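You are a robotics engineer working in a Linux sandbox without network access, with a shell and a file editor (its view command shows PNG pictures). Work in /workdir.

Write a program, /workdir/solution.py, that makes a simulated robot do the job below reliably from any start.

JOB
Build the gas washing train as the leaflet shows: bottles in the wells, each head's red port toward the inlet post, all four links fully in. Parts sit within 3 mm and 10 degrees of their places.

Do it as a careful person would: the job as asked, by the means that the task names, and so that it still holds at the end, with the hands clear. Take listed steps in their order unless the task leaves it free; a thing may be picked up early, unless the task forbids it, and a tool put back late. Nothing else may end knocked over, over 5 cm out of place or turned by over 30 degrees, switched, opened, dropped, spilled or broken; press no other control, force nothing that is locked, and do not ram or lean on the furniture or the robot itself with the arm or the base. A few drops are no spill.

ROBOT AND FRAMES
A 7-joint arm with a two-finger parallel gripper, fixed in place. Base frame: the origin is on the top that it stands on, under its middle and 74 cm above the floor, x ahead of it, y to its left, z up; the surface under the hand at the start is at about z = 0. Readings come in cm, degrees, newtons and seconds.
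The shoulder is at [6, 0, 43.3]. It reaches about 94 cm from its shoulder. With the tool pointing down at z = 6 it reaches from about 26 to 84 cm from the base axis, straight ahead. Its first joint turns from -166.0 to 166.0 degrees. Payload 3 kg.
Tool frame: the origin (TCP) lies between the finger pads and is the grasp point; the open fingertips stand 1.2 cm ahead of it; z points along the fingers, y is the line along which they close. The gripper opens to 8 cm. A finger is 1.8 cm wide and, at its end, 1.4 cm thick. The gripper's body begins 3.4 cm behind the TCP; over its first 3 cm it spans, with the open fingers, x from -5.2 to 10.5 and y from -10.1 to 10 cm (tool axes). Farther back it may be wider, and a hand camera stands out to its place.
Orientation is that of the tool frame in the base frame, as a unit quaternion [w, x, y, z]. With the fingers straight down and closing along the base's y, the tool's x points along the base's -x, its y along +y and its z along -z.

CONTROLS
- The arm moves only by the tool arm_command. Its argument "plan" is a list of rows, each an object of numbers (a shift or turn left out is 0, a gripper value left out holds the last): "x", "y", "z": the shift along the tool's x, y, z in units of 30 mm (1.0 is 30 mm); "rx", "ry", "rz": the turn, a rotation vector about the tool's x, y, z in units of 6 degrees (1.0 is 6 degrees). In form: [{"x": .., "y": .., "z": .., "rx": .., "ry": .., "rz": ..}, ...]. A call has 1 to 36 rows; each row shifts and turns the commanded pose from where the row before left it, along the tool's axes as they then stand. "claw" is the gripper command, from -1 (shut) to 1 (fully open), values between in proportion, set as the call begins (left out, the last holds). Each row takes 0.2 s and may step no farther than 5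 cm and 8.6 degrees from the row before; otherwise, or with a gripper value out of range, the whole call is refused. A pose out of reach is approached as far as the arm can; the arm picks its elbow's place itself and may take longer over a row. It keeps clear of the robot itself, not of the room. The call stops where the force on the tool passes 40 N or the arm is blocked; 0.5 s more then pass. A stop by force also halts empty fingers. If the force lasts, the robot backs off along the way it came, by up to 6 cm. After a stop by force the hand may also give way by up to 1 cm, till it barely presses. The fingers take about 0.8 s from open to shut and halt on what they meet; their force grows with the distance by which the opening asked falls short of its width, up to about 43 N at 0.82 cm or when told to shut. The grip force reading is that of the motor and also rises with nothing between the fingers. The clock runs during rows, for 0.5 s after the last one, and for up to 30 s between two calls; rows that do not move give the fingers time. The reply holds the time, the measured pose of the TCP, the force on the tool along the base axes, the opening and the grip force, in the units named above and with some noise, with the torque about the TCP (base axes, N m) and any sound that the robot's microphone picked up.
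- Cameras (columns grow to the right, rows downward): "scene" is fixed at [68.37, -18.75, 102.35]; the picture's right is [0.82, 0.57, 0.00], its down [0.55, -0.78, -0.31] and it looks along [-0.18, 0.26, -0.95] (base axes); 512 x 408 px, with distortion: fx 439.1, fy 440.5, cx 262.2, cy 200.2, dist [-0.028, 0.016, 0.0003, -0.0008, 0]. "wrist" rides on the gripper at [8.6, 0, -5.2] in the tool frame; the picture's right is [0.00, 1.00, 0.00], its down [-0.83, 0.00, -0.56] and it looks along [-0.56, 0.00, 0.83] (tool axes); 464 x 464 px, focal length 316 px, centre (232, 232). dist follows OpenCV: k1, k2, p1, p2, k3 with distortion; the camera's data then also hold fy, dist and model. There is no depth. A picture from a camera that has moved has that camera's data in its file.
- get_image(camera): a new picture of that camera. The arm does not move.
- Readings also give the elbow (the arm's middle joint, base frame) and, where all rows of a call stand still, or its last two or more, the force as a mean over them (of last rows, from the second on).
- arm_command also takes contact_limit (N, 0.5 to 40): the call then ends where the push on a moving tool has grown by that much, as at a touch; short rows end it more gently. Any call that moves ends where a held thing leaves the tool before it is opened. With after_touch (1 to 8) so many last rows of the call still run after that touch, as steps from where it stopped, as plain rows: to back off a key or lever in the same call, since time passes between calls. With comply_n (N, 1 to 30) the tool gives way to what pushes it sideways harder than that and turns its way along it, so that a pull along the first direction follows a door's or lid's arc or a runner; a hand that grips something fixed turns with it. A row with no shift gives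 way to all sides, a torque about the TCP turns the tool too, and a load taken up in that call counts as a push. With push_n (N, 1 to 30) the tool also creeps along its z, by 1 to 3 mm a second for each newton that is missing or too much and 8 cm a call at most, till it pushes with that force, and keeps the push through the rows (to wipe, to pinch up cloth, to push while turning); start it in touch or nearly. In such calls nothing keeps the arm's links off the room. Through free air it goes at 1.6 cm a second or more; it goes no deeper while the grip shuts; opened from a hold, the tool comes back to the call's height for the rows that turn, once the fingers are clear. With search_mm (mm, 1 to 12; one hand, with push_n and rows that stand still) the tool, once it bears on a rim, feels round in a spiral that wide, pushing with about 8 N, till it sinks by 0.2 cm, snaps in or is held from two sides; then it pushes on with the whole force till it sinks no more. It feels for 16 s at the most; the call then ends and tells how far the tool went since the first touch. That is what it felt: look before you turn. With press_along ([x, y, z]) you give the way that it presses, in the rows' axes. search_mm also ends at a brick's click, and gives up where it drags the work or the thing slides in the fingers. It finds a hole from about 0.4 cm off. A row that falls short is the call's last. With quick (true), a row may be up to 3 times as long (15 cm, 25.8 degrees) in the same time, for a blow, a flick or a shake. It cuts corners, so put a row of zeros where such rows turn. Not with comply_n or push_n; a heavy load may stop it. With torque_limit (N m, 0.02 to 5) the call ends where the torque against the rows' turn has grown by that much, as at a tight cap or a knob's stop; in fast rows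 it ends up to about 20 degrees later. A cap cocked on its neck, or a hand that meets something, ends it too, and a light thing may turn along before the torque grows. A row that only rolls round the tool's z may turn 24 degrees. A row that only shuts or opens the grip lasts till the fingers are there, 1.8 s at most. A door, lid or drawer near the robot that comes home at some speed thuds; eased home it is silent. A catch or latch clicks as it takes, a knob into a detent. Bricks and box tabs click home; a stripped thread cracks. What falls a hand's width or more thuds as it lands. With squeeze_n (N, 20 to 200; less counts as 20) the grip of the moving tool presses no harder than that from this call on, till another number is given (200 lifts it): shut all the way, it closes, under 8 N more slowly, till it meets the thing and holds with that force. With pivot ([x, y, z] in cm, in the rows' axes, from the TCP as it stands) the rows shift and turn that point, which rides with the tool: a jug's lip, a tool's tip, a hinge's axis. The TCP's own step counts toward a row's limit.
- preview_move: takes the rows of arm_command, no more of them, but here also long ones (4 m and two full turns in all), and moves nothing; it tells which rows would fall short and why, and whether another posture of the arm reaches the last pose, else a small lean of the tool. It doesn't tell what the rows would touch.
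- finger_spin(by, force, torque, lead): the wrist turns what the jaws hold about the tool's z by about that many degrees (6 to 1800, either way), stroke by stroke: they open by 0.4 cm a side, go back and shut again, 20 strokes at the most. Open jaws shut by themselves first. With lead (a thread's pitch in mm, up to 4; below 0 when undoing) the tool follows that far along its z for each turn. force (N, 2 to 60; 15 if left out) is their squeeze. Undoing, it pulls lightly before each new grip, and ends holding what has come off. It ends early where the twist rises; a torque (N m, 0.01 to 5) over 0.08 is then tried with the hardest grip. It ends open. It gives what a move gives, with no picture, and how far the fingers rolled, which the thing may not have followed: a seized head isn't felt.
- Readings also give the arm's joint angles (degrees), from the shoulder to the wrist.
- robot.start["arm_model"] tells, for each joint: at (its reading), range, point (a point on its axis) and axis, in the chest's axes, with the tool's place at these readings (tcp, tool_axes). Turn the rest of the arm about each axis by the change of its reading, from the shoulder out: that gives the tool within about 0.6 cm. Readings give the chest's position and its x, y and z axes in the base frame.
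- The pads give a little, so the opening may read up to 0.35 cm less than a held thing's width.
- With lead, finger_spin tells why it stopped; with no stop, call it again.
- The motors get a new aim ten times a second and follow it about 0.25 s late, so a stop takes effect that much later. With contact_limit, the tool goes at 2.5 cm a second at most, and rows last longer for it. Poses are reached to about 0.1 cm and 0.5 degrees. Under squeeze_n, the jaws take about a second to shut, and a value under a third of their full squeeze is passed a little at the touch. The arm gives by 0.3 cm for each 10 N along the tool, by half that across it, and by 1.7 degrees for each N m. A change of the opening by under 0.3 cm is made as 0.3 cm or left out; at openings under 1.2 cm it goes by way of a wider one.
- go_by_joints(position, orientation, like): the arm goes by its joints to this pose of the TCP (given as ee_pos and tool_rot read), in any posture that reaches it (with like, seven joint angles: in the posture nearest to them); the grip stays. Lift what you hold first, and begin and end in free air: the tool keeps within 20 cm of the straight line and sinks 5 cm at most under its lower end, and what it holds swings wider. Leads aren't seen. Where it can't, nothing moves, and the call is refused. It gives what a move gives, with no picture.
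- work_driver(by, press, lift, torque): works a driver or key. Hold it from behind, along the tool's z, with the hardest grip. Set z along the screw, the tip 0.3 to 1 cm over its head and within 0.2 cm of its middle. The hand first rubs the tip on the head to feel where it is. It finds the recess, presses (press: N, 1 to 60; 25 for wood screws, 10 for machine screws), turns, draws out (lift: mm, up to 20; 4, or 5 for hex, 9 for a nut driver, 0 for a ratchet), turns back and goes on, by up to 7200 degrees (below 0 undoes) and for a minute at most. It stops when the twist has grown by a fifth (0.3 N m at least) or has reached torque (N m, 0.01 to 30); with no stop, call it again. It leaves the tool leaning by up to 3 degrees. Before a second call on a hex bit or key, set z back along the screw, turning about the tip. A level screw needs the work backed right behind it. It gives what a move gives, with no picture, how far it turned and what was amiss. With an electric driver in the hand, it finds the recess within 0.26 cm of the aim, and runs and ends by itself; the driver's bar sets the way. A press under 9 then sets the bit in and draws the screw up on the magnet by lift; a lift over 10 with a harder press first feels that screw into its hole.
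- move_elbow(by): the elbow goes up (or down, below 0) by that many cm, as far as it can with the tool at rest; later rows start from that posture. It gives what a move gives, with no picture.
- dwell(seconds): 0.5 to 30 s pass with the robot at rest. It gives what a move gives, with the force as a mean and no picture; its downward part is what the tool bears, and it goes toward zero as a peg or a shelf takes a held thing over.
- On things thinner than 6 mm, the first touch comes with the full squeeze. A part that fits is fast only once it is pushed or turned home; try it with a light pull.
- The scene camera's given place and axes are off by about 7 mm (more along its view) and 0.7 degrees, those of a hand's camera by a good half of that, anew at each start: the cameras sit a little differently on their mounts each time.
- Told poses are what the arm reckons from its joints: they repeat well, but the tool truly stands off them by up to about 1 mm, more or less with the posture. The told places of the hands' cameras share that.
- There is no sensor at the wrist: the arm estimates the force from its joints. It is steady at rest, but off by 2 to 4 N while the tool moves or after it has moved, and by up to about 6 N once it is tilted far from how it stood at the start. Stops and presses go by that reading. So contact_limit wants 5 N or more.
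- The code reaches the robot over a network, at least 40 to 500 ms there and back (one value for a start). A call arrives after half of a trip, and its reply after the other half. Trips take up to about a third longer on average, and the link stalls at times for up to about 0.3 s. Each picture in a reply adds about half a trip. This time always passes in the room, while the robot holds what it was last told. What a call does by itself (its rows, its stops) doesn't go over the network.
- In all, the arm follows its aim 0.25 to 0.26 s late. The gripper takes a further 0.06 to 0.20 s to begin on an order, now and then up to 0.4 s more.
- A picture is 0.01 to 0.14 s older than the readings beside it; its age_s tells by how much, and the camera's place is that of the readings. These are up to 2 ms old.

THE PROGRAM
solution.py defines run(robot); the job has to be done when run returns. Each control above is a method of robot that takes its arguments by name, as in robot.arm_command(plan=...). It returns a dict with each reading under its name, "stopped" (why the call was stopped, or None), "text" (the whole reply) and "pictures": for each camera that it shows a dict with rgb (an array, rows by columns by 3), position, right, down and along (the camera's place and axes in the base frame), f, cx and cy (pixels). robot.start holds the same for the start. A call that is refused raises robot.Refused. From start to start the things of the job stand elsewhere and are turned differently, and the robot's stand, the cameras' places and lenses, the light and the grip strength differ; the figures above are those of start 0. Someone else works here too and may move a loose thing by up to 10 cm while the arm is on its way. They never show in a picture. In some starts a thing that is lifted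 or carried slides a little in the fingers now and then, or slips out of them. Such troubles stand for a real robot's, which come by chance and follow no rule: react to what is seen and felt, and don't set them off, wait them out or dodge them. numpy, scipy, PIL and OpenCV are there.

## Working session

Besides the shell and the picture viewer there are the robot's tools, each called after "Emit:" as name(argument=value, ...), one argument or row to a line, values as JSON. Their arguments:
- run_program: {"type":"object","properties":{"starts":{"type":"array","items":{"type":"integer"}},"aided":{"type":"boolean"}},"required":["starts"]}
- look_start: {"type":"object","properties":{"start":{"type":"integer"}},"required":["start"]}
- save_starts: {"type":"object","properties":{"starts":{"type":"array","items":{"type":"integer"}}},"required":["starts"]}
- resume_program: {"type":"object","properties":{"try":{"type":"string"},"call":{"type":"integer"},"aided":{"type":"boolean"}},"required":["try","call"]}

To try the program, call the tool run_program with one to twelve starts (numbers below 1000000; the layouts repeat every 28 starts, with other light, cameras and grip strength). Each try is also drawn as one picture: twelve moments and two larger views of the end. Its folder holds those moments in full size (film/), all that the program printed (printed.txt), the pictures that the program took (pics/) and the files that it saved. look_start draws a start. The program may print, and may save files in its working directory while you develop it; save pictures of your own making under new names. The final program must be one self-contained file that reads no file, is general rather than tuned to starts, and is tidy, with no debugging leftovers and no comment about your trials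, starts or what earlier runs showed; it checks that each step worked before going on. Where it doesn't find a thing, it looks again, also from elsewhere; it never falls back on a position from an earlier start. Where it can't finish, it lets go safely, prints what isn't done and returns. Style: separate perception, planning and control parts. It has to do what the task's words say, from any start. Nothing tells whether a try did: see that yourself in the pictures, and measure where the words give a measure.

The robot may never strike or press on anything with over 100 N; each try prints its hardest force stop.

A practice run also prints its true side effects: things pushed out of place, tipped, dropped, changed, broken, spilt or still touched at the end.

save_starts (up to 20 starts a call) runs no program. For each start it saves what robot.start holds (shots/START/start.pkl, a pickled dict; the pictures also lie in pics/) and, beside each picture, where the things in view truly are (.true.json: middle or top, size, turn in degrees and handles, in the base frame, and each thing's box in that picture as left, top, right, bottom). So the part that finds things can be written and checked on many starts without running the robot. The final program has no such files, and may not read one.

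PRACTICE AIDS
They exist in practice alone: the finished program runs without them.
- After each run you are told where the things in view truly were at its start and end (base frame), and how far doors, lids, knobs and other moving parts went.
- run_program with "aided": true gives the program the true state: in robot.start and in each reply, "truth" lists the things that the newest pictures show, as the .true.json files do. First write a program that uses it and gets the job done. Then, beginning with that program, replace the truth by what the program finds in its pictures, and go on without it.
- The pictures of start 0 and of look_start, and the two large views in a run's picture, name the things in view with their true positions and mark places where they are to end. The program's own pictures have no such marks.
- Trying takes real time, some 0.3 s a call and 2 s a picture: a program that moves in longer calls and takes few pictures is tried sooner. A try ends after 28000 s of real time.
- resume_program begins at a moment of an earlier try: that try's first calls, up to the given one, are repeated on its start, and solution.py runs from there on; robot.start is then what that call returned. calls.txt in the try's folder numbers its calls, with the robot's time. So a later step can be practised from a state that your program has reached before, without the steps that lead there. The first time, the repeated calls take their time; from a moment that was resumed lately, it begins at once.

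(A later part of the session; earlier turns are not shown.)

View /workdir/v/a.png

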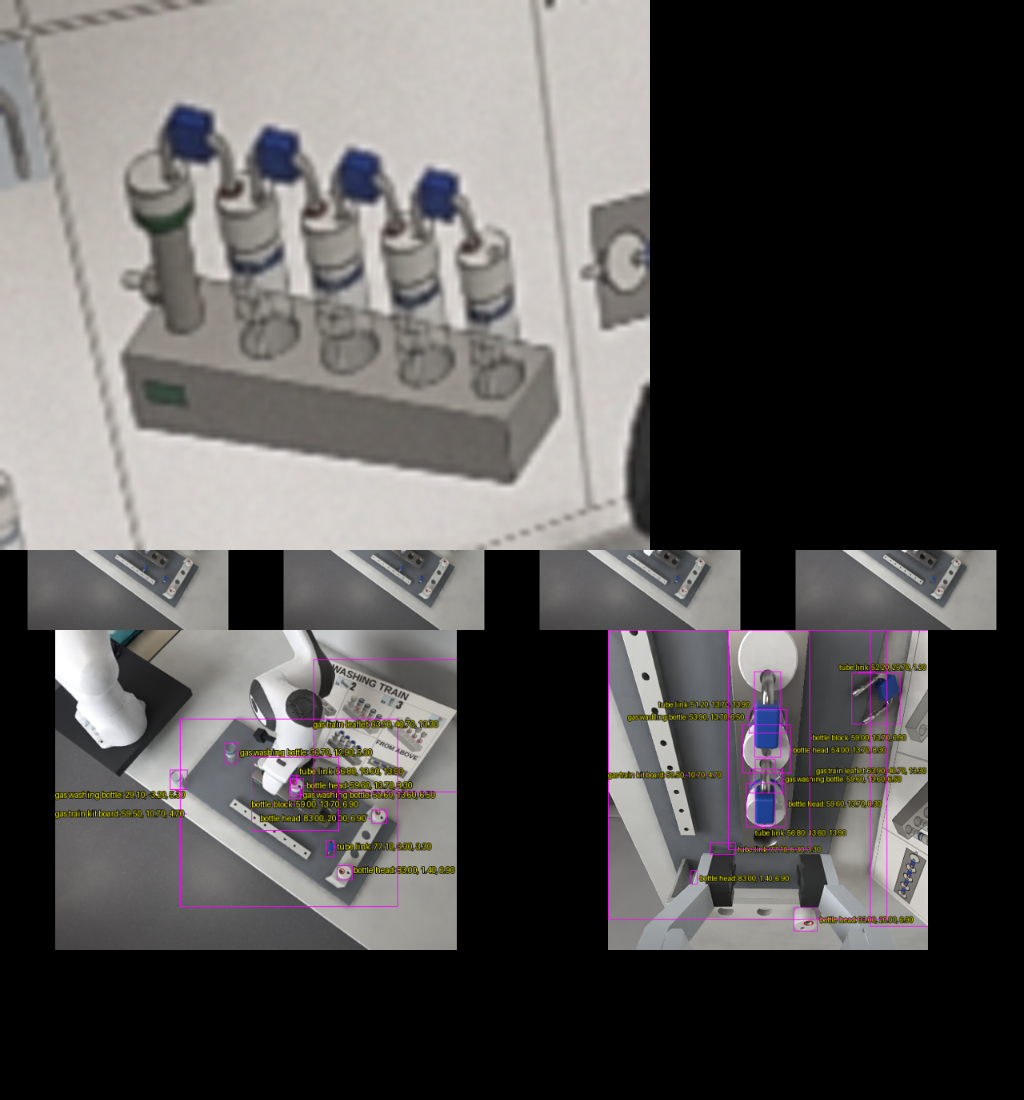

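```bash
cd /workdir
mkdir -p src; cat > src/a_model.py <<'E'
"""Builds the gas washing train: bottles into the wells, heads onto the bottles, links into the ports.

Lengths are in cm, angles in degrees, poses are 4 x 4 matrices in the base frame.
The file has four parts: the model of the kit, perception, planning and control.
"""
import itertools
from dataclasses import dataclass

import cv2
import numpy as np
from scipy.ndimage import map_coordinates
from scipy.optimize import least_squares
from scipy.spatial.transform import Rotation

# ======================================================================================
# Model: frames and the dimensions of the kit
# ======================================================================================

UP = np.array([0.0, 0.0, 1.0])

# Kit frame: on the table under the second well, x along the wells away from the inlet post.
BOARD_TOP, BOARD_MIDDLE, BOARD_HALF = 1.0, (0.0, -3.0), (31.0, 14.5)
BLOCK_TOP, BLOCK_HALF = 5.2, (13.6, 3.3)
POST_X, WELL_X, WELL_FLOOR, WELL_RADIUS = -11.2, (-5.6, 0.0, 5.6, 11.2), 2.2, 1.73
TRAIN_TOP, PORT_OFFSET, PORT_DEPTH = 12.8, 0.9, 1.2
STRIP_Y, STRIP_TOP, STRIP_HALF = -12.5, 2.15, (14.2, 1.1)
STRIP_HOLES, STRIP_HOLE_RADIUS = (-12.7, -8.9, -5.5, -1.7, 1.7, 5.5, 8.9, 12.7), 0.35
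RACK_X, RACK_Y, RACK_TOP, RACK_HALF = 23.5, (-12.3, -6.1, 0.1, 6.3), 9.4, (2.3, 12.2)

# Bottle frame: in the middle of its foot, z toward the mouth.
BOTTLE_RADIUS, BOTTLE_HEIGHT, BAND_Z, BAND_WIDTH = 1.6, 8.6, 7.45, 0.5
# Head frame: in the middle of its top face, z up, the red port toward -x.
HEAD_RADIUS, HEAD_HEIGHT, HEAD_LENGTH, RED_RADII = 1.7, 2.0, 9.0, (0.48, 0.73)
# Link frame: midway between the tips of its legs, x along the bridge, z toward the blue grip.
LEG_X, LEG_RADIUS, LEG_LENGTH = 1.9, 0.3, 2.9
GRIP_Z, GRIP_HALF = 3.65, np.array([1.05, 0.65, 0.85])

# The leaflet leans backward. Its frame: in the middle of its lower edge, y toward its back.
LEAFLET_WIDTH, LEAFLET_DEPTH, LEAFLET_HEIGHT = 42.0, 19.3, 26.5


def unit(v):
    v = np.asarray(v, float)
    return v / np.maximum(np.linalg.norm(v, axis=-1, keepdims=True), 1e-9)


def pose(position=(0, 0, 0), axes=None):
    result = np.eye(4)
    result[:3, 3] = position
    if axes is not None:
        result[:3, :3] = axes
    return result


def shift(x=0.0, y=0.0, z=0.0):
    return pose((x, y, z))


def turn(axis, degrees):
    i, j = {"x": (1, 2), "y": (2, 0), "z": (0, 1)}[axis]
    result = np.eye(4)
    result[i, i] = result[j, j] = np.cos(np.radians(degrees))
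    result[j, i] = np.sin(np.radians(degrees))
    result[i, j] = -result[j, i]
    return result


def nudge(six):
    """The pose for a shift and a rotation vector."""
    return pose(six[:3], cv2.Rodrigues(np.radians(np.asarray(six[3:6], float)))[0])


def inverse(frame):
    return pose(-frame[:3, :3].T @ frame[:3, 3], frame[:3, :3].T)


def carry(frame, points):
    """Points of a frame, expressed in its parent."""
    return np.asarray(points, float) @ frame[:3, :3].T + frame[:3, 3]


def moved(frame, vector):
    return pose(vector) @ frame


def frame_along(position, z):
    """A frame with the given z axis and a level y axis."""
    z = unit(z)
    y = np.cross(UP, z)
    y = unit(y) if np.linalg.norm(y) > 1e-4 else np.array([0.0, 1.0, 0.0])
    return pose(position, np.c_[np.cross(y, z), y, z])


def angle_between(a, b):
    return np.degrees(np.arccos(np.clip(unit(a) @ unit(b), -1, 1)))


def pose_gap(a, b):
    """Distance and angle between two poses."""
    cosine = (np.trace(a[:3, :3].T @ b[:3, :3]) - 1) / 2
    return np.linalg.norm(a[:3, 3] - b[:3, 3]), np.degrees(np.arccos(np.clip(cosine, -1, 1)))


def heading(vector):
    return np.degrees(np.arctan2(vector[1], vector[0]))


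def circle(radius, count=32, centre=(0, 0, 0)):
    angles = np.linspace(0, 2 * np.pi, count, endpoint=False)
    return np.c_[radius * np.cos(angles), radius * np.sin(angles), np.zeros(count)] + centre


@dataclass(eq=False)
class Part:
    kind: str
    pose: np.ndarray
    seated: bool = False
    failures: int = 0

    @property
    def mark(self):
        """The middle of its coloured feature."""
        return carry(self.pose, [0, 0, {"bottle": BAND_Z, "head": 0.0, "link": GRIP_Z}[self.kind]])

    @property
    def tilt(self):
        return angle_between(self.pose[:3, 2], UP)

    @property
    def upright(self):
        return self.tilt < 20


class Trouble(Exception):
    """A step did not work out; the scene has to be looked at again."""


E
cat > src/c1_kin.py <<'E'
# ======================================================================================
# Planning: kinematics, collisions, paths, viewpoints and grasps
# ======================================================================================

FINGERS_DOWN = turn("y", 180)
CAMERA_IN_TOOL = pose((8.6, 0, -5.2), np.c_[[0, 1, 0], unit([-0.826, 0, -0.5636]), unit([-0.5636, 0, 0.826])])


class Kinematics:
    """Forward and inverse kinematics for batches of poses, from the robot's own arm model."""

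    def __init__(self, start):
        model = start["arm_model"]
        chest = pose(start["chest position"], np.array(start["chest axes"]).T)
        self.zero = np.array(model["at"], float)
        self.low, self.high = np.array(model["range"], float).T
        self.low[3] = max(self.low[3], 26.0)  # the elbow is not to pass its stretched position
        self.points = carry(chest, model["point"])
        self.axes = unit(np.array(model["axis"]) @ chest[:3, :3].T)
        self.tool = chest @ pose(model["tcp"], Rotation.from_matrix(np.array(model["tool_axes"]).T).as_matrix())
        self.shoulder = self.points[0]
        self.cross = np.array([np.cross(np.eye(3), axis) for axis in self.axes])

    def forward(self, joints):
        """Tool poses, and a point and the direction of each joint's axis."""
        angles = np.radians(np.atleast_2d(joints) - self.zero)
        count = len(angles)
        spin, place = np.tile(np.eye(3), (count, 1, 1)), np.zeros((count, 3))
        points, axes = np.empty((count, 7, 3)), np.empty((count, 7, 3))
        for i, k in enumerate(self.cross):
            points[:, i], axes[:, i] = spin @ self.points[i] + place, spin @ self.axes[i]
            angle = angles[:, i, None, None]
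            spin = spin @ (np.eye(3) + np.sin(angle) * k + (1 - np.cos(angle)) * (k @ k))
            place = points[:, i] - spin @ self.points[i]
        tools = np.tile(np.eye(4), (count, 1, 1))
        tools[:, :3, :3] = spin @ self.tool[:3, :3]
        tools[:, :3, 3] = spin @ self.tool[:3, 3] + place
        return tools, points, axes

    def follow(self, targets, joints, rounds=25, settle=0):
        """Joint angles for the targets, starting at joints, and which targets were reached.

        During the first `settle` rounds the posture also drifts to where it is least strained.
        """
        joints = np.array(joints, float)
        for step in range(rounds + 1):
            tools, points, axes = self.forward(joints)
            spin = Rotation.from_matrix(targets[:, :3, :3] @ tools[:, :3, :3].transpose(0, 2, 1)).as_rotvec()
            error = np.c_[targets[:, :3, 3] - tools[:, :3, 3], 30 * spin]
            size = np.linalg.norm(error, axis=1)
            if step == rounds or (step >= settle and size.max() < 0.02):
                break
            lever = np.cross(axes, tools[:, None, :3, 3] - points)
            jacobian = np.concatenate([lever, 30 * axes], 2).transpose(0, 2, 1)
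            drift = -0.1 * np.clip(self.strain_slope(joints), -1.5, 1.5) * (step < settle)
            error -= (jacobian @ drift[..., None])[..., 0]
            damping = (0.3 + 0.8 * size)[:, None, None] * np.eye(6)
            push = np.linalg.solve(jacobian @ jacobian.transpose(0, 2, 1) + damping, error[..., None])
            change = (jacobian.transpose(0, 2, 1) @ push)[..., 0] + drift
            change *= np.minimum(1, 0.4 / (np.abs(change).max(1, keepdims=True) + 1e-9))
            joints = np.clip(joints + np.degrees(change), self.low + 3, self.high - 3)
        return joints, size < 0.1

    def strain_terms(self, joints):
        near_limit = np.maximum(0, 1 - np.minimum(joints - self.low, self.high - joints) / 25) ** 2
        return near_limit + (joints / 100) ** 2 * [0, 0, 1.0, 0, 0.3, 0, 0]

    def strain_slope(self, joints):
        return (self.strain_terms(joints + 0.5) - self.strain_terms(joints - 0.5)) * 57.3

    def strain(self, joints):
        return self.strain_terms(joints).sum(-1)

    def postures(self, targets):
        """For each target a list of postures that reach it, the least strained first."""
        targets = np.asarray(targets)
        bearing = np.degrees(np.arctan2(*(targets[:, :2, 3] - self.shoulder[:2]).T[::-1]))
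        facing = np.degrees(np.arctan2(-targets[:, 0, 1], -targets[:, 1, 1])) * -1 + 180
        seeds = []
        for twist, lap in itertools.product((0, 75, -75), (-45, 45)):
            middle = (self.low[6] + self.high[6]) / 2 + lap
            roll = (bearing - facing + twist - middle + 180) % 360 - 180 + middle
            seed = np.tile([0.0, 15.0, 0.0, 120.0, twist, 45.0, 0.0], (len(targets), 1))
            seed[:, 0], seed[:, 6] = bearing, np.clip(roll, self.low[6] + 5, self.high[6] - 5)
            seeds.append(seed)
        joints, reached = self.follow(np.tile(targets, (len(seeds), 1, 1)), np.concatenate(seeds), 50, 28)
        joints, reached = joints.reshape(len(seeds), -1, 7), reached.reshape(len(seeds), -1)
        result = []
        for i in range(len(targets)):
            kept = []
            for q in sorted(joints[reached[:, i], i], key=self.strain):
                if all(np.abs(q - other).max() > 25 for other in kept):
                    kept.append(q)
            result.append(kept)
        return result

    def arm_balls(self, joints):
        """Centres and radii of balls that cover the elbow, the forearm and the wrist."""
        _, points, axes = self.forward(joints)
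        elbow, wrist, across = points[:, 3], points[:, 5], axes[:, 5]
        behind = wrist - 10 * axes[:, 4]
        centres = [elbow, 0.65 * elbow + 0.35 * behind, 0.3 * elbow + 0.7 * behind, behind,
                   wrist + 4 * across, wrist - 4 * across, behind + 5 * across, behind - 5 * across]
        return np.stack(centres, 1), np.array([11.0, 10.0, 8.5, 7.0, 7.0, 7.0, 6.5, 6.5])


E
cat > src/c2_world.py <<'E'
@dataclass
class Solid:
    """A box, or a cylinder round its frame's z axis."""
    frame: np.ndarray
    half: np.ndarray
    round: bool = False

    def distance(self, points):
        local = np.abs((points - self.frame[:3, 3]) @ self.frame[:3, :3])
        if self.round:
            excess = np.stack([np.hypot(local[..., 0], local[..., 1]), local[..., 2]], -1) - self.half[1:]
        else:
            excess = local - self.half
        return np.linalg.norm(np.maximum(excess, 0), axis=-1) + np.minimum(excess.max(-1), 0)

    def surface(self, spacing):
        """Points on its surface."""
        steps = [np.linspace(-h, h, int(np.ceil(2 * h / spacing)) + 1) for h in self.half]
        if self.round:
            count = max(6, int(2 * np.pi * self.half[0] / spacing))
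            rings = [circle(self.half[0], count, (0, 0, z)) for z in steps[2]]
            return carry(self.frame, np.concatenate(rings + [[[0, 0, -self.half[2]], [0, 0, self.half[2]]]]))
        grid = np.stack(np.meshgrid(*steps), -1).reshape(-1, 3)
        return carry(self.frame, grid[(np.abs(grid) > self.half - 1e-6).any(1)])


def box(frame, x, y, z):
    """The box that spans the ranges x, y and z of a frame."""
    spans = np.array([x, y, z], float)
    return Solid(frame @ pose(spans.mean(1)), np.abs(spans[:, 1] - spans[:, 0]) / 2)


def cylinder(frame, x, y, z, radius):
    return Solid(frame @ shift(x, y, np.mean(z)), np.array([radius, radius, abs(z[1] - z[0]) / 2]), True)


def span(middle, half):
    return middle - half, middle + half


def part_solids(kind, frame):
    if kind == "bottle":
        return [cylinder(frame, 0, 0, (0, BOTTLE_HEIGHT), BOTTLE_RADIUS)]
    if kind == "head":
        return [cylinder(frame, 0, 0, (-HEAD_HEIGHT, 0), HEAD_RADIUS),
                cylinder(frame, 0, 0, (-3.3, -HEAD_HEIGHT), 1.3),
                cylinder(frame, -PORT_OFFSET, 0, (-HEAD_LENGTH, -3.3), 0.25)]
    legs = [cylinder(frame, x, 0, (0, GRIP_Z), LEG_RADIUS) for x in (-LEG_X, LEG_X)]
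    bridge = box(frame, span(0, LEG_X), span(0, LEG_RADIUS), span(GRIP_Z, LEG_RADIUS))
    return legs + [bridge, Solid(frame @ shift(z=GRIP_Z), GRIP_HALF)]


def stand_solids():
    base = np.eye(4)
    return [box(base, (-22, 14.5), (-13.5, 23), (6.3, 10.3)), cylinder(base, 3, 0, (0, 7), 10.0),
            cylinder(base, 5, 0, (10, 24), 8.5), cylinder(base, 6, 0, (24, 50), 8.0),
            cylinder(base, -17, 18, (10, 140), 4.5), box(base, (-200, 200), (-200, 200), (-50, 0))]


def kit_solids(kit):
    rack_y = np.mean(RACK_Y)
    sides = [box(kit, span(RACK_X, RACK_HALF[0]), span(rack_y + s * (RACK_HALF[1] - 0.3), 0.3), (1, RACK_TOP))
             for s in (-1, 1)]
    return sides + [
        box(kit, span(BOARD_MIDDLE[0], BOARD_HALF[0]), span(BOARD_MIDDLE[1], BOARD_HALF[1]), (-1, BOARD_TOP)),
        box(kit, span(0, BLOCK_HALF[0]), span(0, BLOCK_HALF[1]), (0, BLOCK_TOP)),
        box(kit, span(0, STRIP_HALF[0]), span(STRIP_Y, STRIP_HALF[1]), (0, STRIP_TOP)),
        box(kit, span(RACK_X, RACK_HALF[0]), span(rack_y, RACK_HALF[1]), (RACK_TOP - 0.7, RACK_TOP)),
        cylinder(kit, POST_X, 0, (BLOCK_TOP, TRAIN_TOP), HEAD_RADIUS),
        box(kit, (POST_X - 3.5, POST_X), span(0, 0.6), (6.8, 8.8))]


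def leaflet_solids(leaflet):
    """The sheet, with the room behind it where its prop stands."""
    slope = np.degrees(np.arctan2(LEAFLET_HEIGHT, LEAFLET_DEPTH))
    length = np.hypot(LEAFLET_HEIGHT, LEAFLET_DEPTH)
    return [box(leaflet @ turn("x", slope), span(0, LEAFLET_WIDTH / 2 + 0.3), (-1, length + 0.5), (-15, 0.15))]


def hand_balls(opening):
    """Balls (x, y, z, radius) in the tool frame that cover the hand with a small margin."""
    here, groups = np.eye(4), []
    for side in (-1, 1):
        inner = side * opening / 2
        pad = box(here, span(0, 0.9), (inner, inner + side * 1.4), (-0.6, 1.2))
        knuckle = box(here, span(0, 1.0), (inner + side * 0.9, inner + side * 2.0), (-1.5, -0.9))
        root = box(here, span(0, 1.05), (inner + side * 0.9, inner + side * 2.6), (-3.4, -2.0))
        groups += [(pad.surface(0.6), 0.05), (knuckle.surface(1.1), 0.15), (root.surface(1.1), 0.15)]
    camera = shift(9.35, 0, -6.45) @ turn("y", -34)
    groups += [(box(here, span(0, 1.3), span(0, 9.5), (-5.5, -4.1)).surface(1.3), 0.95),
               (box(here, span(0, 1.5), span(0, 9.1), (-9.5, -7.3)).surface(1.6), 1.5),
               (box(camera, span(0, 1.3), span(0, 1.3), span(0, 1.15)).surface(1.3), 0.25),
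               (np.linspace((3.5, 0, -8.8), (7.5, 0, -7.2), 4), 0.9),
               (box(here, (-5.25, -3.0), span(0, 1.5), (-8.0, -4.3)).surface(1.3), 0.25),
               (box(here, span(0, 1.8), span(0, 8.0), (-12.6, -12.5)).surface(2.0), 2.2),
               (np.linspace((0, 0, -14), (0, 0, -26), 5), 5.2)]
    return np.concatenate([np.c_[points, np.full(len(points), radius)] for points, radius in groups])


def load_balls(kind, in_hand):
    """Balls in the tool frame that cover a part held at the pose in_hand."""
    points = np.concatenate([solid.surface(0.9) for solid in part_solids(kind, in_hand)])
    return np.c_[points, np.full(len(points), 0.1)]


def clearance(solids, centres, radii, enough=3.0):
    """For each set of balls (first axis) its least distance from the solids, capped at `enough`."""
    result = np.full(len(centres), enough)
    middle = centres.mean(1)
    reach = (np.linalg.norm(centres - middle[:, None], axis=2) + radii).max(1)
    for solid in solids:
        near = np.flatnonzero((solid.distance(middle) - reach < result) & (result > -0.3))
        if len(near):
            result[near] = np.minimum(result[near], (solid.distance(centres[near]) - radii).min(1))
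    return result


def tool_clearance(solids, tools, balls, enough=3.0):
    tools = np.asarray(tools).reshape(-1, 4, 4)
    centres = balls[:, :3] @ tools[:, :3, :3].transpose(0, 2, 1) + tools[:, None, :3, 3]
    return clearance(solids, centres, balls[:, 3], enough)


class Scene:
    """What is known of the table: the kit's frame, the leaflet's frame and the loose parts."""

    def __init__(self):
        self.kit, self.leaflet, self.parts = None, None, []

    def of_kind(self, kind, seated=None):
        return [p for p in self.parts if p.kind == kind and seated in (None, p.seated)]

    def fixtures(self):
        solids = stand_solids()
        if self.kit is None:
            return solids + [box(np.eye(4), (-200, 200), (-200, 200), (-1, LEAFLET_HEIGHT))]
        if self.leaflet is None:
            return solids + kit_solids(self.kit) + [box(self.kit, (-35, 40), (16, 60), (0, LEAFLET_HEIGHT))]
        return solids + kit_solids(self.kit) + leaflet_solids(self.leaflet)

    def solids(self, without=()):
        loose = [s for p in self.parts if p not in without for s in part_solids(p.kind, p.pose)]
        return self.fixtures() + loose

    def seat(self, kind, index):
        """The pose of a part in the finished train."""
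        if kind == "bottle":
            return self.kit @ shift(WELL_X[index], 0, WELL_FLOOR)
        if kind == "head":
            return self.kit @ shift(WELL_X[index], 0, TRAIN_TOP)
        return self.kit @ shift(WELL_X[index] - PORT_OFFSET - LEG_X, 0, TRAIN_TOP - PORT_DEPTH)


E
cat > src/b1_view.py <<'E'
# ======================================================================================
# Perception
# ======================================================================================


class View:
    """A picture, its camera, and the colour channels that the searches use."""

    def __init__(self, picture, mount=None):
        axes = Rotation.from_matrix(np.c_[picture["right"], picture["down"], picture["along"]]).as_matrix()
        self.told = pose(picture["position"], axes)
        self.set_mount(np.zeros(6) if mount is None else mount)
        self.focal = np.array([picture["f"], picture.get("fy", picture["f"])])
        self.centre = np.array([picture["cx"], picture["cy"]])
        self.distortion = picture.get("dist")
        rgb = cv2.GaussianBlur(np.asarray(picture["rgb"], np.float32), (0, 0), 0.6)
        self.size = np.array(rgb.shape[1::-1])
        bright = rgb[rgb.mean(2) > np.percentile(rgb.mean(2), 70)]
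        tint = np.median(bright / bright.mean(1, keepdims=True), axis=0)
        red, green, blue = cv2.split(rgb / tint.astype(np.float32))
        self.grey = np.log((red + green + blue) / 3 + 12)
        self.blue = (blue - np.maximum(red, green)) / (blue + 25)
        self.red = (red - np.maximum(green, blue)) / (red + 25)
        self.blue_edge = (blue - (red + green) / 2) / np.median(bright)
        self.red_edge = (red - (green + blue) / 2) / np.median(bright)
        self.hidden = np.zeros(self.grey.shape, np.uint8)

    def set_mount(self, mount):
        """Applies the camera's error on its mount: a shift and a turn in its own axes."""
        self.pose = self.told @ nudge(mount)
        self.eye = self.pose[:3, 3]

    def project(self, points, camera=None):
        camera = self.pose if camera is None else camera
        local = (np.asarray(points, float) - camera[:3, 3]) @ camera[:3, :3]
        flat = local[..., :2] / np.maximum(local[..., 2:], 0.5)
        if self.distortion is not None:
            k1, k2, p1, p2, k3 = self.distortion
            x, y = np.clip(flat[..., 0], -1.2, 1.2), np.clip(flat[..., 1], -1.2, 1.2)
            r = x * x + y * y
            gain = 1 + r * (k1 + r * (k2 + r * k3))
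            flat = np.stack([x * gain + 2 * p1 * x * y + p2 * (r + 2 * x * x),
                             y * gain + p1 * (r + 2 * y * y) + 2 * p2 * x * y], -1)
        return np.where(local[..., 2:] > 0.5, flat * self.focal + self.centre, -1000.0)

    def ray(self, pixels):
        flat = (np.asarray(pixels, float) - self.centre) / self.focal
        return unit(np.concatenate([flat, np.ones(flat.shape[:-1] + (1,))], -1) @ self.pose[:3, :3].T)

    def scale(self, point):
        """Pixels per cm at a point."""
        return self.focal[0] / max((point - self.eye) @ self.pose[:3, 2], 1.0)

    def shows(self, pixels):
        inside = ((pixels > 2) & (pixels < self.size - 3)).all(-1)
        index = np.where(inside[..., None], np.rint(pixels), 0).astype(int)
        return inside & (self.hidden[index[..., 1], index[..., 0]] == 0)

    def hide(self, points):
        """Marks the convex outline of the points as hidden."""
        cv2.fillConvexPoly(self.hidden, cv2.convexHull(np.rint(self.project(points)).astype(np.int32)), 1)


def sample(image, pixels):
    return map_coordinates(image, [pixels[..., 1], pixels[..., 0]], order=1, mode="nearest")


def map_from_above(view, image, xs, ys, z):
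    """The image as it would look on the level plane at height z, and where that is in view."""
    grid = np.stack(np.broadcast_arrays(xs[None, :], ys[:, None], z), -1)
    pixels = view.project(grid)
    return sample(image, pixels).astype(np.float32), view.shows(pixels)


def find_kit(views):
    """The kit's frame to a cm or two: a dark board with a light strip and a row of red ports."""
    cell = 0.5
    xs, ys = np.arange(-30, 125, cell), np.arange(-110, 110, cell)
    contrast, ports, seen = (np.zeros((len(ys), len(xs)), np.float32) for _ in range(3))
    for view in views:
        grey, visible = map_from_above(view, view.grey, xs, ys, 1.5)
        red, red_visible = map_from_above(view, np.clip(view.red - 0.08, 0, 0.15), xs, ys, RACK_TOP + HEAD_HEIGHT)
        contrast += np.clip(grey - cv2.GaussianBlur(grey, (0, 0), 3 / cell), -0.15, 0.15) * visible
        ports += cv2.GaussianBlur(cv2.dilate(red * red_visible, np.ones((3, 3))), (0, 0), 0.6 / cell)
        seen += visible
    contrast, ports = contrast / np.maximum(seen, 1), ports / np.maximum(seen, 1)
    v, u = np.mgrid[-80:81, -80:81] * cell
    best = (-np.inf, None)
    for yaw in range(0, 360, 2):
        x, y = (np.stack([u, v], -1) @ turn("z", yaw)[:2, :2]).transpose(2, 0, 1)
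        outside = np.maximum(np.abs(x - BOARD_MIDDLE[0]) - BOARD_HALF[0], np.abs(y - BOARD_MIDDLE[1]) - BOARD_HALF[1])
        off_strip = np.maximum(np.abs(x) - STRIP_HALF[0], np.abs(y - STRIP_Y) - STRIP_HALF[1])
        dots = sum(np.hypot(x - RACK_X + 0.8, y - rack_y) < 0.6 for rack_y in RACK_Y) * 1.0
        shape = sum(sign * zone / zone.sum() for sign, zone in (
            (1, np.abs(outside - 1) < 0.8), (-1, np.abs(outside + 1) < 0.8),
            (1, off_strip < 0), (-1, np.abs(off_strip - 1.2) < 0.8)))
        score = (cv2.filter2D(contrast, -1, shape.astype(np.float32), borderType=cv2.BORDER_CONSTANT)
                 + cv2.filter2D(ports, -1, (dots / dots.sum()).astype(np.float32), borderType=cv2.BORDER_CONSTANT))
        _, value, _, (column, row) = cv2.minMaxLoc(score)
        if value > best[0]:
            best = (value, shift(xs[column], ys[row]) @ turn("z", yaw))
    return best


E
cat > build.py <<'E'
import glob,sys
files=sorted(glob.glob('/workdir/src/*.py'))
src=''.join(open(f).read() for f in files)
open('/workdir/lib.py','w').write(src)
extra=''.join('\n'+open(f).read() for f in sys.argv[1:])
open('/workdir/solution.py','w').write(src.rstrip('\n')+'\n'+extra)
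E
cat > truth.py <<'E'
import json,pickle,numpy as np
from lib import *
def things(s):
    T={}
    for ss in (s%28,s%28+28):
      for c in('scene','wrist'):
        try: J=json.load(open(f'/workdir/shots/{ss}/pics/000_{c}.true.json'))['things']
        except FileNotFoundError: continue
        for t in J:
            if not any(k[0]==t['name'] and np.linalg.norm(np.subtract(k[1],t['centre']))<.5 for k in T): T[(t['name'],tuple(t['centre']))]=t
    return list(T.values())
def true_kit(s):
    H=[t for t in things(s) if t['name']=='bottle head']
    yaw=np.mean([t['yaw'] for t in H])+5
    c=np.mean([t['centre'] for t in H],0)
    return shift(c[0],c[1])@turn('z',yaw)@shift(-23.5,3)
def start(s): return pickle.load(open(f'/workdir/shots/{s}/start.pkl','rb'))
E
python3 build.py; cat > t1.py <<'E'
from truth import *
import time
for s in range(30):
    st=start(s); t0=time.time()
    v,k=find_kit([View(st['pictures']['scene'])])
    print(s,round(v,2),np.round(pose_gap(k,true_kit(s)),1),round(time.time()-t0,1),end=' | ')
K=Kinematics(start(0))
T=np.array([shift(50,y,10)@turn('z',a)@turn('y',t)@FINGERS_DOWN for y,a,t in[(0,0,0),(0,90,0),(0,-90,0),(0,170,0),(30,20,0),(0,90,45),(0,0,-50),(0,0,45),(0,-90,-45)]])
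t0=time.time()
for p in K.postures(T): print([q.round().astype(int).tolist() for q in p])
print(time.time()-t0,len(hand_balls(4)))
E
python3 t1.py
```

```text
0 0.55 [2.4 0. ] 1.9 | 1 0.56 [2.5 0. ] 1.9 | 2 0.57 [0.8 0. ] 2.0 | 3 0.56 [1.7 1. ] 1.9 | 4 0.61 [0.9 0. ] 1.8 | 5 0.59 [0.7 0. ] 1.9 | 6 0.57 [0.2 0. ] 2.0 | 7 0.56 [2.6 1. ] 2.0 | 8 0.56 [1.3 1. ] 2.0 | 9 0.45 [1.3 1. ] 2.0 | 10 0.5 [0.5 0. ] 2.0 | 11 0.58 [0.6 1. ] 2.1 | 12 0.57 [0.5 0. ] 2.0 | 13 0.49 [1. 0.] 1.9 | 14 0.58 [1.4 0. ] 2.0 | 15 0.55 [1.6 1. ] 2.0 | 16 0.6 [1. 0.] 2.0 | 17 0.57 [1.3 0. ] 2.0 | 18 0.6 [1. 0.] 2.0 | 19 0.53 [1.6 1. ] 2.0 | 20 0.49 [2.1 0. ] 2.0 | 21 0.58 [0.6 0. ] 2.0 | 22 0.54 [1.6 1. ] 2.0 | 23 0.6 [1.4 0. ] 2.0 | 24 0.54 [2.4 0. ] 2.0 | 25 0.61 [0.5 1. ] 2.0 | 26 0.52 [1.2 0. ] 2.0 | 27 0.57 [0.6 1. ] 2.1 | 28 0.58 [0.3 0. ] 2.0 | 29 0.6 [0.3 0. ] 2.0 | [[0, 27, 0, 145, 0, 8, 0]]
[[0, 27, 0, 145, 0, 8, -90]]
[[0, 27, 0, 145, 0, 8, 90]]
[[0, 27, 0, 145, 0, 8, -170]]
[[34, 35, 0, 127, 0, 18, 14]]
[[26, 33, -13, 133, -58, 44, -23]]
[]
[[0, 42, 0, 110, 0, 72, 0]]
[[83, 67, -55, 136, 31, 30, 96], [5, 33, 7, 132, -68, 53, -198]]
0.029105424880981445 557
```

```bash
cd /workdir; cat > src/c3_path.py <<'E'
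class Router:
    """Finds clear postures and paths for the hand, with whatever it holds."""

    def __init__(self, kinematics):
        self.kinematics = kinematics

    def posture_clearance(self, solids, joints, balls):
        tools = self.kinematics.forward(joints)[0]
        centres, radii = self.kinematics.arm_balls(joints)
        return np.minimum(tool_clearance(solids, tools, balls), clearance(solids, centres, radii))

    def arm_is_clear(self, solids, joints):
        return clearance(solids, *self.kinematics.arm_balls(joints)).min() > 0

    def trace(self, joints, tools):
        """The postures along a row of tool poses, or None if the arm can't follow it."""
        postures = []
        for tool in tools:
            result, reached = self.kinematics.follow(tool[None], joints[None])
            if not reached[0] or np.abs(result[0] - joints).max() > 35:
                return None
            joints = result[0]
            postures.append(joints)
        return np.array(postures)

    def swing_is_clear(self, solids, first, last, balls, margin=1.8):
        count = int(np.abs(last - first).max() / 2) + 3
        share = np.linspace(0, 1, count)
        joints = first + share[:, None] * (last - first)
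        room = self.posture_clearance(solids, joints, balls)
        travel = np.abs(last - first).max() * share
        ramp = np.minimum(room[0] - 0.15 + 0.06 * travel, room[-1] - 0.15 + 0.06 * travel[::-1])
        return bool((room >= np.minimum(margin, ramp)).all())

    def raised(self, joints, height):
        """A posture with the tool turned as before, but at least that high and in easy reach."""
        tool = self.kinematics.forward(joints)[0][0]
        outward = unit((tool[:3, 3] - self.kinematics.shoulder) * [1, 1, 0])
        for pull in (0, 4, -6, 10, -14):
            target = moved(tool, UP * max(height - tool[2, 3], 3) - pull * outward)
            result, reached = self.kinematics.follow(target[None], joints[None], 40)
            if reached[0]:
                return result[0]
        return joints

    def route(self, solids, first, last, balls):
        """Postures to swing through on the way from first to last, or None."""
        options = [[last]]
        for height in (20, 28, 38, 48):
            start, end = self.raised(first, height), self.raised(last, height)
            options += [[start, last], [end, last], [start, end, last]]
        for bearing in (first[0], last[0], (first[0] + last[0]) / 2):
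            hub = np.array([bearing, -10, 0, 115, 0, 65, (first[6] + last[6]) / 2])
            options += [[hub, last], [self.raised(first, 32), hub, self.raised(last, 32), last]]
        for stops in options:
            if all(self.swing_is_clear(solids, a, b, balls) for a, b in zip([first] + stops, stops)):
                return stops
        return None


def camera_tool(eye, target, facing):
    """The tool pose that puts the hand's camera at eye, aimed at target, the fingers toward `facing`."""
    along = unit(np.subtract(target, eye))
    right = unit(np.cross(turn("z", facing)[:3, 0] + 0.3 * UP, along))
    return pose(eye, np.c_[right, np.cross(along, right), along]) @ inverse(CAMERA_IN_TOOL)


def choose_viewpoint(router, solids, joints, balls, tools, costs):
    """The posture for the cheapest of the tool poses that is clear and in reach, and its index."""
    tools, costs = np.array(tools), np.array(costs, float)
    clear = np.flatnonzero(tool_clearance(solids, tools, balls) > 1.2)
    options = []
    for index, postures in zip(clear, router.kinematics.postures(tools[clear]) if len(clear) else []):
        options += [(costs[index] + router.kinematics.strain(q) + np.abs(q - joints).max() / 150, index, q)
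                    for q in postures]
    for _, index, q in sorted(options, key=lambda option: option[0]):
        if router.arm_is_clear(solids, q):
            return q, index
    return None, None


E
cat > src/d1_arm.py <<'E'
# ======================================================================================
# Control
# ======================================================================================


class Arm:
    """The robot's commands, in terms of base-frame poses."""

    def __init__(self, robot):
        self.robot = robot
        self.kinematics = Kinematics(robot.start)
        self.read(robot.start)
        self.aim = self.pose

    def read(self, reply):
        w, x, y, z = reply["tool_rot"]
        self.pose = pose(reply["ee_pos"], Rotation.from_quat([x, y, z, w]).as_matrix())
        self.joints = np.array(reply["joint angles"], float)
        self.force = np.array(reply["wrist_force"], float)
        self.width, self.stopped = reply["width"], reply["stopped"]
        return reply

    def swing(self, joints, splits=2):
        """Goes to a posture by the joints."""
        target = self.kinematics.forward(joints)[0][0]
        x, y, z, w = Rotation.from_matrix(target[:3, :3]).as_quat().tolist()
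        try:
            self.read(self.robot.go_by_joints(position=target[:3, 3].tolist(), orientation=[w, x, y, z],
                                              like=joints.tolist()))
        except self.robot.Refused as refusal:
            if not splits:
                raise Trouble(f"the arm refused a move: {refusal}")
            self.swing((self.joints + joints) / 2, splits - 1)
            return self.swing(joints, splits - 1)
        self.aim = self.pose if self.stopped else target
        if self.stopped:
            raise Trouble(f"a move was stopped: {self.stopped}")

    def rows(self, first, last, step):
        spin = Rotation.from_matrix(first[:3, :3].T @ last[:3, :3]).as_rotvec(degrees=True)
        way = last[:3, 3] - first[:3, 3]
        count = max(1, int(np.ceil(max(np.linalg.norm(way) / step, np.linalg.norm(spin) / 6))))
        rows = []
        for i in range(count):
            axes = first[:3, :3] @ Rotation.from_rotvec(spin * i / count, degrees=True).as_matrix()
            values = np.r_[axes.T @ way / 3, spin / 6] / count
            rows.append(dict(zip(("x", "y", "z", "rx", "ry", "rz"), values.tolist())))
        return rows

    def line(self, *legs, **options):
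        """Moves straight through (pose, cm per row) legs. Tells whether it got to the end."""
        rows, last = [], self.aim
        for target, step in legs:
            rows += self.rows(last, target, step)
            last = target
        for first in range(0, len(rows), 36):
            self.read(self.robot.arm_command(plan=rows[first:first + 36], **options))
            if self.stopped:
                self.aim = self.pose
                return False
        self.aim = last
        return True

    def claw(self, opening):
        """Sets the opening; 0 grips with the full force."""
        rows = 2 + int(abs(self.width - opening) / 2.5)
        self.read(self.robot.arm_command(plan=[{}] * rows, claw=min(opening, 8.0) / 4 - 1))

    def picture(self, camera):
        return self.read(self.robot.get_image(camera=camera))["pictures"][camera]


E
cat > exp4.py <<'E'
import pickle,time
SURVEY=(((-20,-6,42),(-29,-4,0),0),((-24,6,40),(-26,9,0),60),((-3,8,40),(-3,14,0),0),((-4,-12,40),(-6,-6,0),60),
 ((-10,-7,27),(-8,-7,5),0),((-6,-7,27),(-7,-7,5),180),((0,-22,25),(-2,-6,4),90),((15,-12,38),(16,-6,0),60),((27,0,34),(25,0,0),180),((13,2,32),(14,4,3),0))
def run(robot):
    arm=Arm(robot); router=Router(arm.kinematics); scene=Scene()
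    _,scene.kit=find_kit([View(robot.start['pictures']['scene'])])
    balls=hand_balls(8); log=[]
    for eye,target,facing in SURVEY:
        tools=[];costs=[]
        for d in range(-180,180,30):
            for pull in (0,5):
                tools.append(camera_tool(carry(scene.kit,np.subtract(eye,(pull*np.sign(eye[0]),0,0))),carry(scene.kit,target),heading(scene.kit[:3,0])+facing+d)); costs.append(abs(d)/30+pull/3)
        q,i=choose_viewpoint(router,scene.solids(),arm.joints,balls,tools,costs)
        if q is None: print('none',eye); continue
        stops=router.route(scene.solids(),arm.joints,q,balls)
        if stops is None: print('noroute',eye); continue
        try:
            for s in stops: arm.swing(s)
        except Trouble as e: print(e)
        if np.abs(q-arm.joints).max()>4 or costs[i]>1 or len(stops)>1: print(eye,costs[i],len(stops),q.round(),arm.joints.round())
        p=arm.picture('wrist'); log.append((dict(p),arm.pose.copy(),arm.width))
    pickle.dump(log,open('log.pkl','wb'))
E
python3 build.py exp4.py
```

```text
(no output)
```

Emit:
run_program(
  starts=[1,7,11,17],
)

```text
start 1: the program crashed; ended at 6 s after 3 calls; force stops 0; side effects: none; picture: runs/007_start1/film.png
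truly, at the start (base frame, cm): gas washing bottle middle [50.0, -1.9, 5.3], turned 98.0 degrees; bottle head middle [78.0, 1.4, 6.9], turned 25.0 degrees; tube link middle [32.6, 20.9, 3.3], turned 13.0 degrees; gas washing bottle middle [18.1, 20.0, 1.6], turned -89.0 degrees; bottle head middle [78.0, 7.6, 6.9], turned -40.0 degrees; tube link middle [54.6, 5.1, 3.3], turned -148.0 degrees; gas washing bottle middle [53.7, 29.3, 2.3], turned -3.0 degrees; bottle head middle [78.0, 13.8, 6.9], turned 15.0 degrees; tube link middle [46.1, 5.9, 3.3], turned 126.0 degrees; gas washing bottle middle [27.8, 5.2, 5.3], turned 0.0 degrees; bottle head middle [78.0, 20.0, 6.9], turned -20.0 degrees; tube link middle [87.3, 14.5, 0.9], turned -11.0 degrees; gas train leaflet middle [53.8, 42.9, 13.3], turned -3.0 degrees; bottle block middle [54.0, 13.7, 6.9], turned 0.0 degrees
truly, at the end (base frame, cm): gas washing bottle middle [50.0, -1.9, 5.3], turned 98.0 degrees; bottle head middle [78.0, 1.4, 6.9], turned 25.0 degrees; tube link middle [32.6, 20.9, 3.3], turned 13.0 degrees; gas washing bottle middle [18.1, 20.0, 1.6], turned -89.0 degrees; bottle head middle [78.0, 7.6, 6.9], turned -40.0 degrees; tube link middle [54.6, 5.1, 3.3], turned -148.0 degrees; gas washing bottle middle [53.7, 29.3, 2.3], turned -3.0 degrees; bottle head middle [78.0, 13.8, 6.9], turned 15.0 degrees; tube link middle [46.1, 5.9, 3.3], turned 126.0 degrees; gas washing bottle middle [27.8, 5.2, 5.3], turned 0.0 degrees; bottle head middle [78.0, 20.0, 6.9], turned -20.0 degrees; tube link middle [87.3, 14.5, 0.9], turned -11.0 degrees; bottle block middle [54.0, 13.7, 6.9], turned 0.0 degrees; gas train kit board middle [54.5, 10.7, 4.7], turned 0.0 degrees; gas train leaflet middle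 [53.8, 42.9, 13.3], turned -3.0 degrees
(-20, -6, 42) 0.0 2 [  9.   3.   0. 133.   8.  90.   4.] [  8.   3.   2. 133.   8.  90.   4.]
Traceback (most recent call last):
  File "solution.py", line 673, in run
    p=arm.picture('wrist'); log.append((dict(p),arm.pose.copy(),arm.width))
  File "solution.py", line 651, in picture
    return self.read(self.robot.get_image(camera=camera))["pictures"][camera]
           ~~~~~~~~~^^^^^^^^^^^^^^^^^^^^^^^^^^^^^^^^^^^^^
  File "solution.py", line 597, in read
    w, x, y, z = reply["tool_rot"]
                 ~~~~~^^^^^^^^^^^^
KeyError: 'tool_rot'

start 7: the program crashed; ended at 4 s after 2 calls; force stops 0; side effects: none; picture: runs/007_start7/film.png
truly, at the start (base frame, cm): gas washing bottle middle [40.9, -6.9, 5.3], turned 149.0 degrees; bottle head middle [59.7, -57.7, 6.9], turned -20.0 degrees; tube link middle [35.2, -9.9, 3.3], turned -70.0 degrees; gas washing bottle middle [26.2, -28.1, 5.3], turned 159.0 degrees; bottle head middle [64.1, -53.3, 6.9], turned -85.0 degrees; tube link middle [43.1, -36.2, 3.3], turned -87.0 degrees; gas washing bottle middle [15.5, -17.0, 1.6], turned 44.0 degrees; bottle head middle [68.4, -48.9, 6.9], turned -30.0 degrees; tube link middle [49.5, -47.8, 3.3], turned -152.0 degrees; gas washing bottle middle [26.9, -19.5, 5.3], turned -45.0 degrees; bottle head middle [72.8, -44.5, 6.9], turned -65.0 degrees; tube link middle [30.1, -37.6, 1.1], turned 144.0 degrees; bottle block middle [51.4, -32.0, 6.9], turned -45.0 degrees; gas train leaflet middle [70.0, -11.1, 13.3], turned -48.0 degrees; gas train kit board middle [49.6, -34.5, 4.7], turned -45.0 degrees
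truly, at the end (base frame, cm): gas washing bottle middle [40.9, -6.9, 5.3], turned 149.0 degrees; bottle head middle [59.7, -57.7, 6.9], turned -20.0 degrees; tube link middle [35.2, -9.9, 3.3], turned -70.0 degrees; gas washing bottle middle [26.2, -28.1, 5.3], turned 159.0 degrees; bottle head middle [64.1, -53.3, 6.9], turned -85.0 degrees; tube link middle [43.1, -36.2, 3.3], turned -87.0 degrees; gas washing bottle middle [15.5, -17.0, 1.6], turned 44.0 degrees; bottle head middle [68.4, -48.9, 6.9], turned -30.0 degrees; tube link middle [49.5, -47.8, 3.3], turned -152.0 degrees; gas washing bottle middle [26.9, -19.5, 5.3], turned -45.0 degrees; bottle head middle [72.8, -44.5, 6.9], turned -65.0 degrees; tube link middle [30.1, -37.6, 1.1], turned 144.0 degrees; bottle block middle [51.4, -32.0, 6.9], turned -45.0 degrees; gas train kit board middle [49.6, -34.5, 4.7], turned -45.0 degrees; gas train leaflet middle [70.0, -11.1, 13.3], turned -48.0 degrees
Traceback (most recent call last):
  File "solution.py", line 673, in run
    p=arm.picture('wrist'); log.append((dict(p),arm.pose.copy(),arm.width))
  File "solution.py", line 651, in picture
    return self.read(self.robot.get_image(camera=camera))["pictures"][camera]
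           ~~~~~~~~~^^^^^^^^^^^^^^^^^^^^^^^^^^^^^^^^^^^^^
  File "solution.py", line 597, in read
    w, x, y, z = reply["tool_rot"]
                 ~~~~~^^^^^^^^^^^^
KeyError: 'tool_rot'

start 11: the program crashed; ended at 5 s after 2 calls; force stops 0; side effects: none; picture: runs/007_start11/film.png
truly, at the start (base frame, cm): gas washing bottle middle [21.6, 48.9, 2.4], turned 155.0 degrees; bottle head middle [64.8, 52.6, 6.9], turned 70.0 degrees; tube link middle [34.2, 20.0, 3.3], turned -30.0 degrees; gas washing bottle middle [37.1, 32.7, 5.3], turned 18.0 degrees; bottle head middle [60.4, 57.0, 6.9], turned 5.0 degrees; tube link middle [45.8, 33.3, 3.3], turned 45.0 degrees; gas washing bottle middle [28.6, 55.6, 3.0], turned 62.0 degrees; bottle head middle [56.0, 61.4, 6.9], turned 60.0 degrees; tube link middle [51.1, 46.4, 3.3], turned -36.0 degrees; gas washing bottle middle [26.6, 19.8, 5.3], turned 45.0 degrees; bottle head middle [51.6, 65.8, 6.9], turned 25.0 degrees; tube link middle [50.1, 30.2, 1.7], turned -130.0 degrees; bottle block middle [39.1, 44.3, 6.9], turned 45.0 degrees; gas train kit board middle [41.6, 42.6, 4.7], turned 45.0 degrees
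truly, at the end (base frame, cm): gas washing bottle middle [21.6, 48.9, 2.4], turned 155.0 degrees; bottle head middle [64.8, 52.6, 6.9], turned 70.0 degrees; tube link middle [34.2, 20.0, 3.3], turned -30.0 degrees; gas washing bottle middle [37.1, 32.7, 5.3], turned 18.0 degrees; bottle head middle [60.4, 57.0, 6.9], turned 5.0 degrees; tube link middle [45.8, 33.3, 3.3], turned 45.0 degrees; gas washing bottle middle [28.6, 55.6, 3.0], turned 62.0 degrees; bottle head middle [56.0, 61.4, 6.9], turned 60.0 degrees; tube link middle [51.1, 46.4, 3.3], turned -36.0 degrees; gas washing bottle middle [26.6, 19.8, 5.3], turned 45.0 degrees; bottle head middle [51.6, 65.8, 6.9], turned 25.0 degrees; tube link middle [50.1, 30.2, 1.7], turned -130.0 degrees; bottle block middle [39.1, 44.3, 6.9], turned 45.0 degrees; gas train kit board middle [41.6, 42.6, 4.7], turned 45.0 degrees
(-20, -6, 42) 0.0 1 [ 46.   9.   0. 124.   2.  93.  -2.] [ 42.   9.   4. 124.   1.  93.  -2.]
Traceback (most recent call last):
  File "solution.py", line 673, in run
    p=arm.picture('wrist'); log.append((dict(p),arm.pose.copy(),arm.width))
  File "solution.py", line 651, in picture
    return self.read(self.robot.get_image(camera=camera))["pictures"][camera]
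           ~~~~~~~~~^^^^^^^^^^^^^^^^^^^^^^^^^^^^^^^^^^^^^
  File "solution.py", line 597, in read
    w, x, y, z = reply["tool_rot"]
                 ~~~~~^^^^^^^^^^^^
KeyError: 'tool_rot'

start 17: the program crashed; ended at 4 s after 2 calls; force stops 0; side effects: none; picture: runs/007_start17/film.png
truly, at the start (base frame, cm): gas washing bottle middle [61.5, -2.8, 5.3], turned -2.0 degrees; bottle head middle [83.0, 1.4, 6.9], turned 25.0 degrees; tube link middle [43.1, -2.4, 1.7], turned -131.0 degrees; gas washing bottle middle [54.1, 24.8, 5.3], turned -132.0 degrees; bottle head middle [83.0, 7.6, 6.9], turned -40.0 degrees; tube link middle [54.0, 7.0, 3.3], turned -5.0 degrees; gas washing bottle middle [24.0, 18.6, 1.6], turned -91.0 degrees; bottle head middle [83.0, 13.8, 6.9], turned 15.0 degrees; tube link middle [61.7, 5.6, 3.3], turned -27.0 degrees; gas washing bottle middle [32.8, 5.2, 5.3], turned 0.0 degrees; bottle head middle [83.0, 20.0, 6.9], turned -20.0 degrees; tube link middle [88.6, -9.2, 0.7], turned 101.0 degrees
truly, at the end (base frame, cm): gas washing bottle middle [61.5, -2.8, 5.3], turned -2.0 degrees; bottle head middle [83.0, 1.4, 6.9], turned 25.0 degrees; tube link middle [43.1, -2.4, 1.7], turned -131.0 degrees; gas washing bottle middle [54.1, 24.8, 5.3], turned -132.0 degrees; bottle head middle [83.0, 7.6, 6.9], turned -40.0 degrees; tube link middle [54.0, 7.0, 3.3], turned -5.0 degrees; gas washing bottle middle [24.0, 18.6, 1.6], turned -91.0 degrees; bottle head middle [83.0, 13.8, 6.9], turned 15.0 degrees; gas washing bottle middle [32.8, 5.2, 5.3], turned 0.0 degrees; bottle head middle [83.0, 20.0, 6.9], turned -20.0 degrees; tube link middle [88.6, -9.2, 0.7], turned 101.0 degrees; bottle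 block middle [59.0, 13.7, 6.9], turned 0.0 degrees; gas train kit board middle [59.5, 10.7, 4.7], turned 0.0 degrees; gas train leaflet middle [58.0, 42.3, 13.3], turned -6.0 degrees
Traceback (most recent call last):
  File "solution.py", line 673, in run
    p=arm.picture('wrist'); log.append((dict(p),arm.pose.copy(),arm.width))
  File "solution.py", line 651, in picture
    return self.read(self.robot.get_image(camera=camera))["pictures"][camera]
           ~~~~~~~~~^^^^^^^^^^^^^^^^^^^^^^^^^^^^^^^^^^^^^
  File "solution.py", line 597, in read
    w, x, y, z = reply["tool_rot"]
                 ~~~~~^^^^^^^^^^^^
KeyError: 'tool_rot'
```

```bash
cd /workdir; sed -i 's/return self.read(self.robot.get_image(camera=camera))\["pictures"\]\[camera\]/return self.robot.get_image(camera=camera)["pictures"][camera]/' src/d1_arm.py; python3 build.py exp4.py
```

```text
(no output)
```

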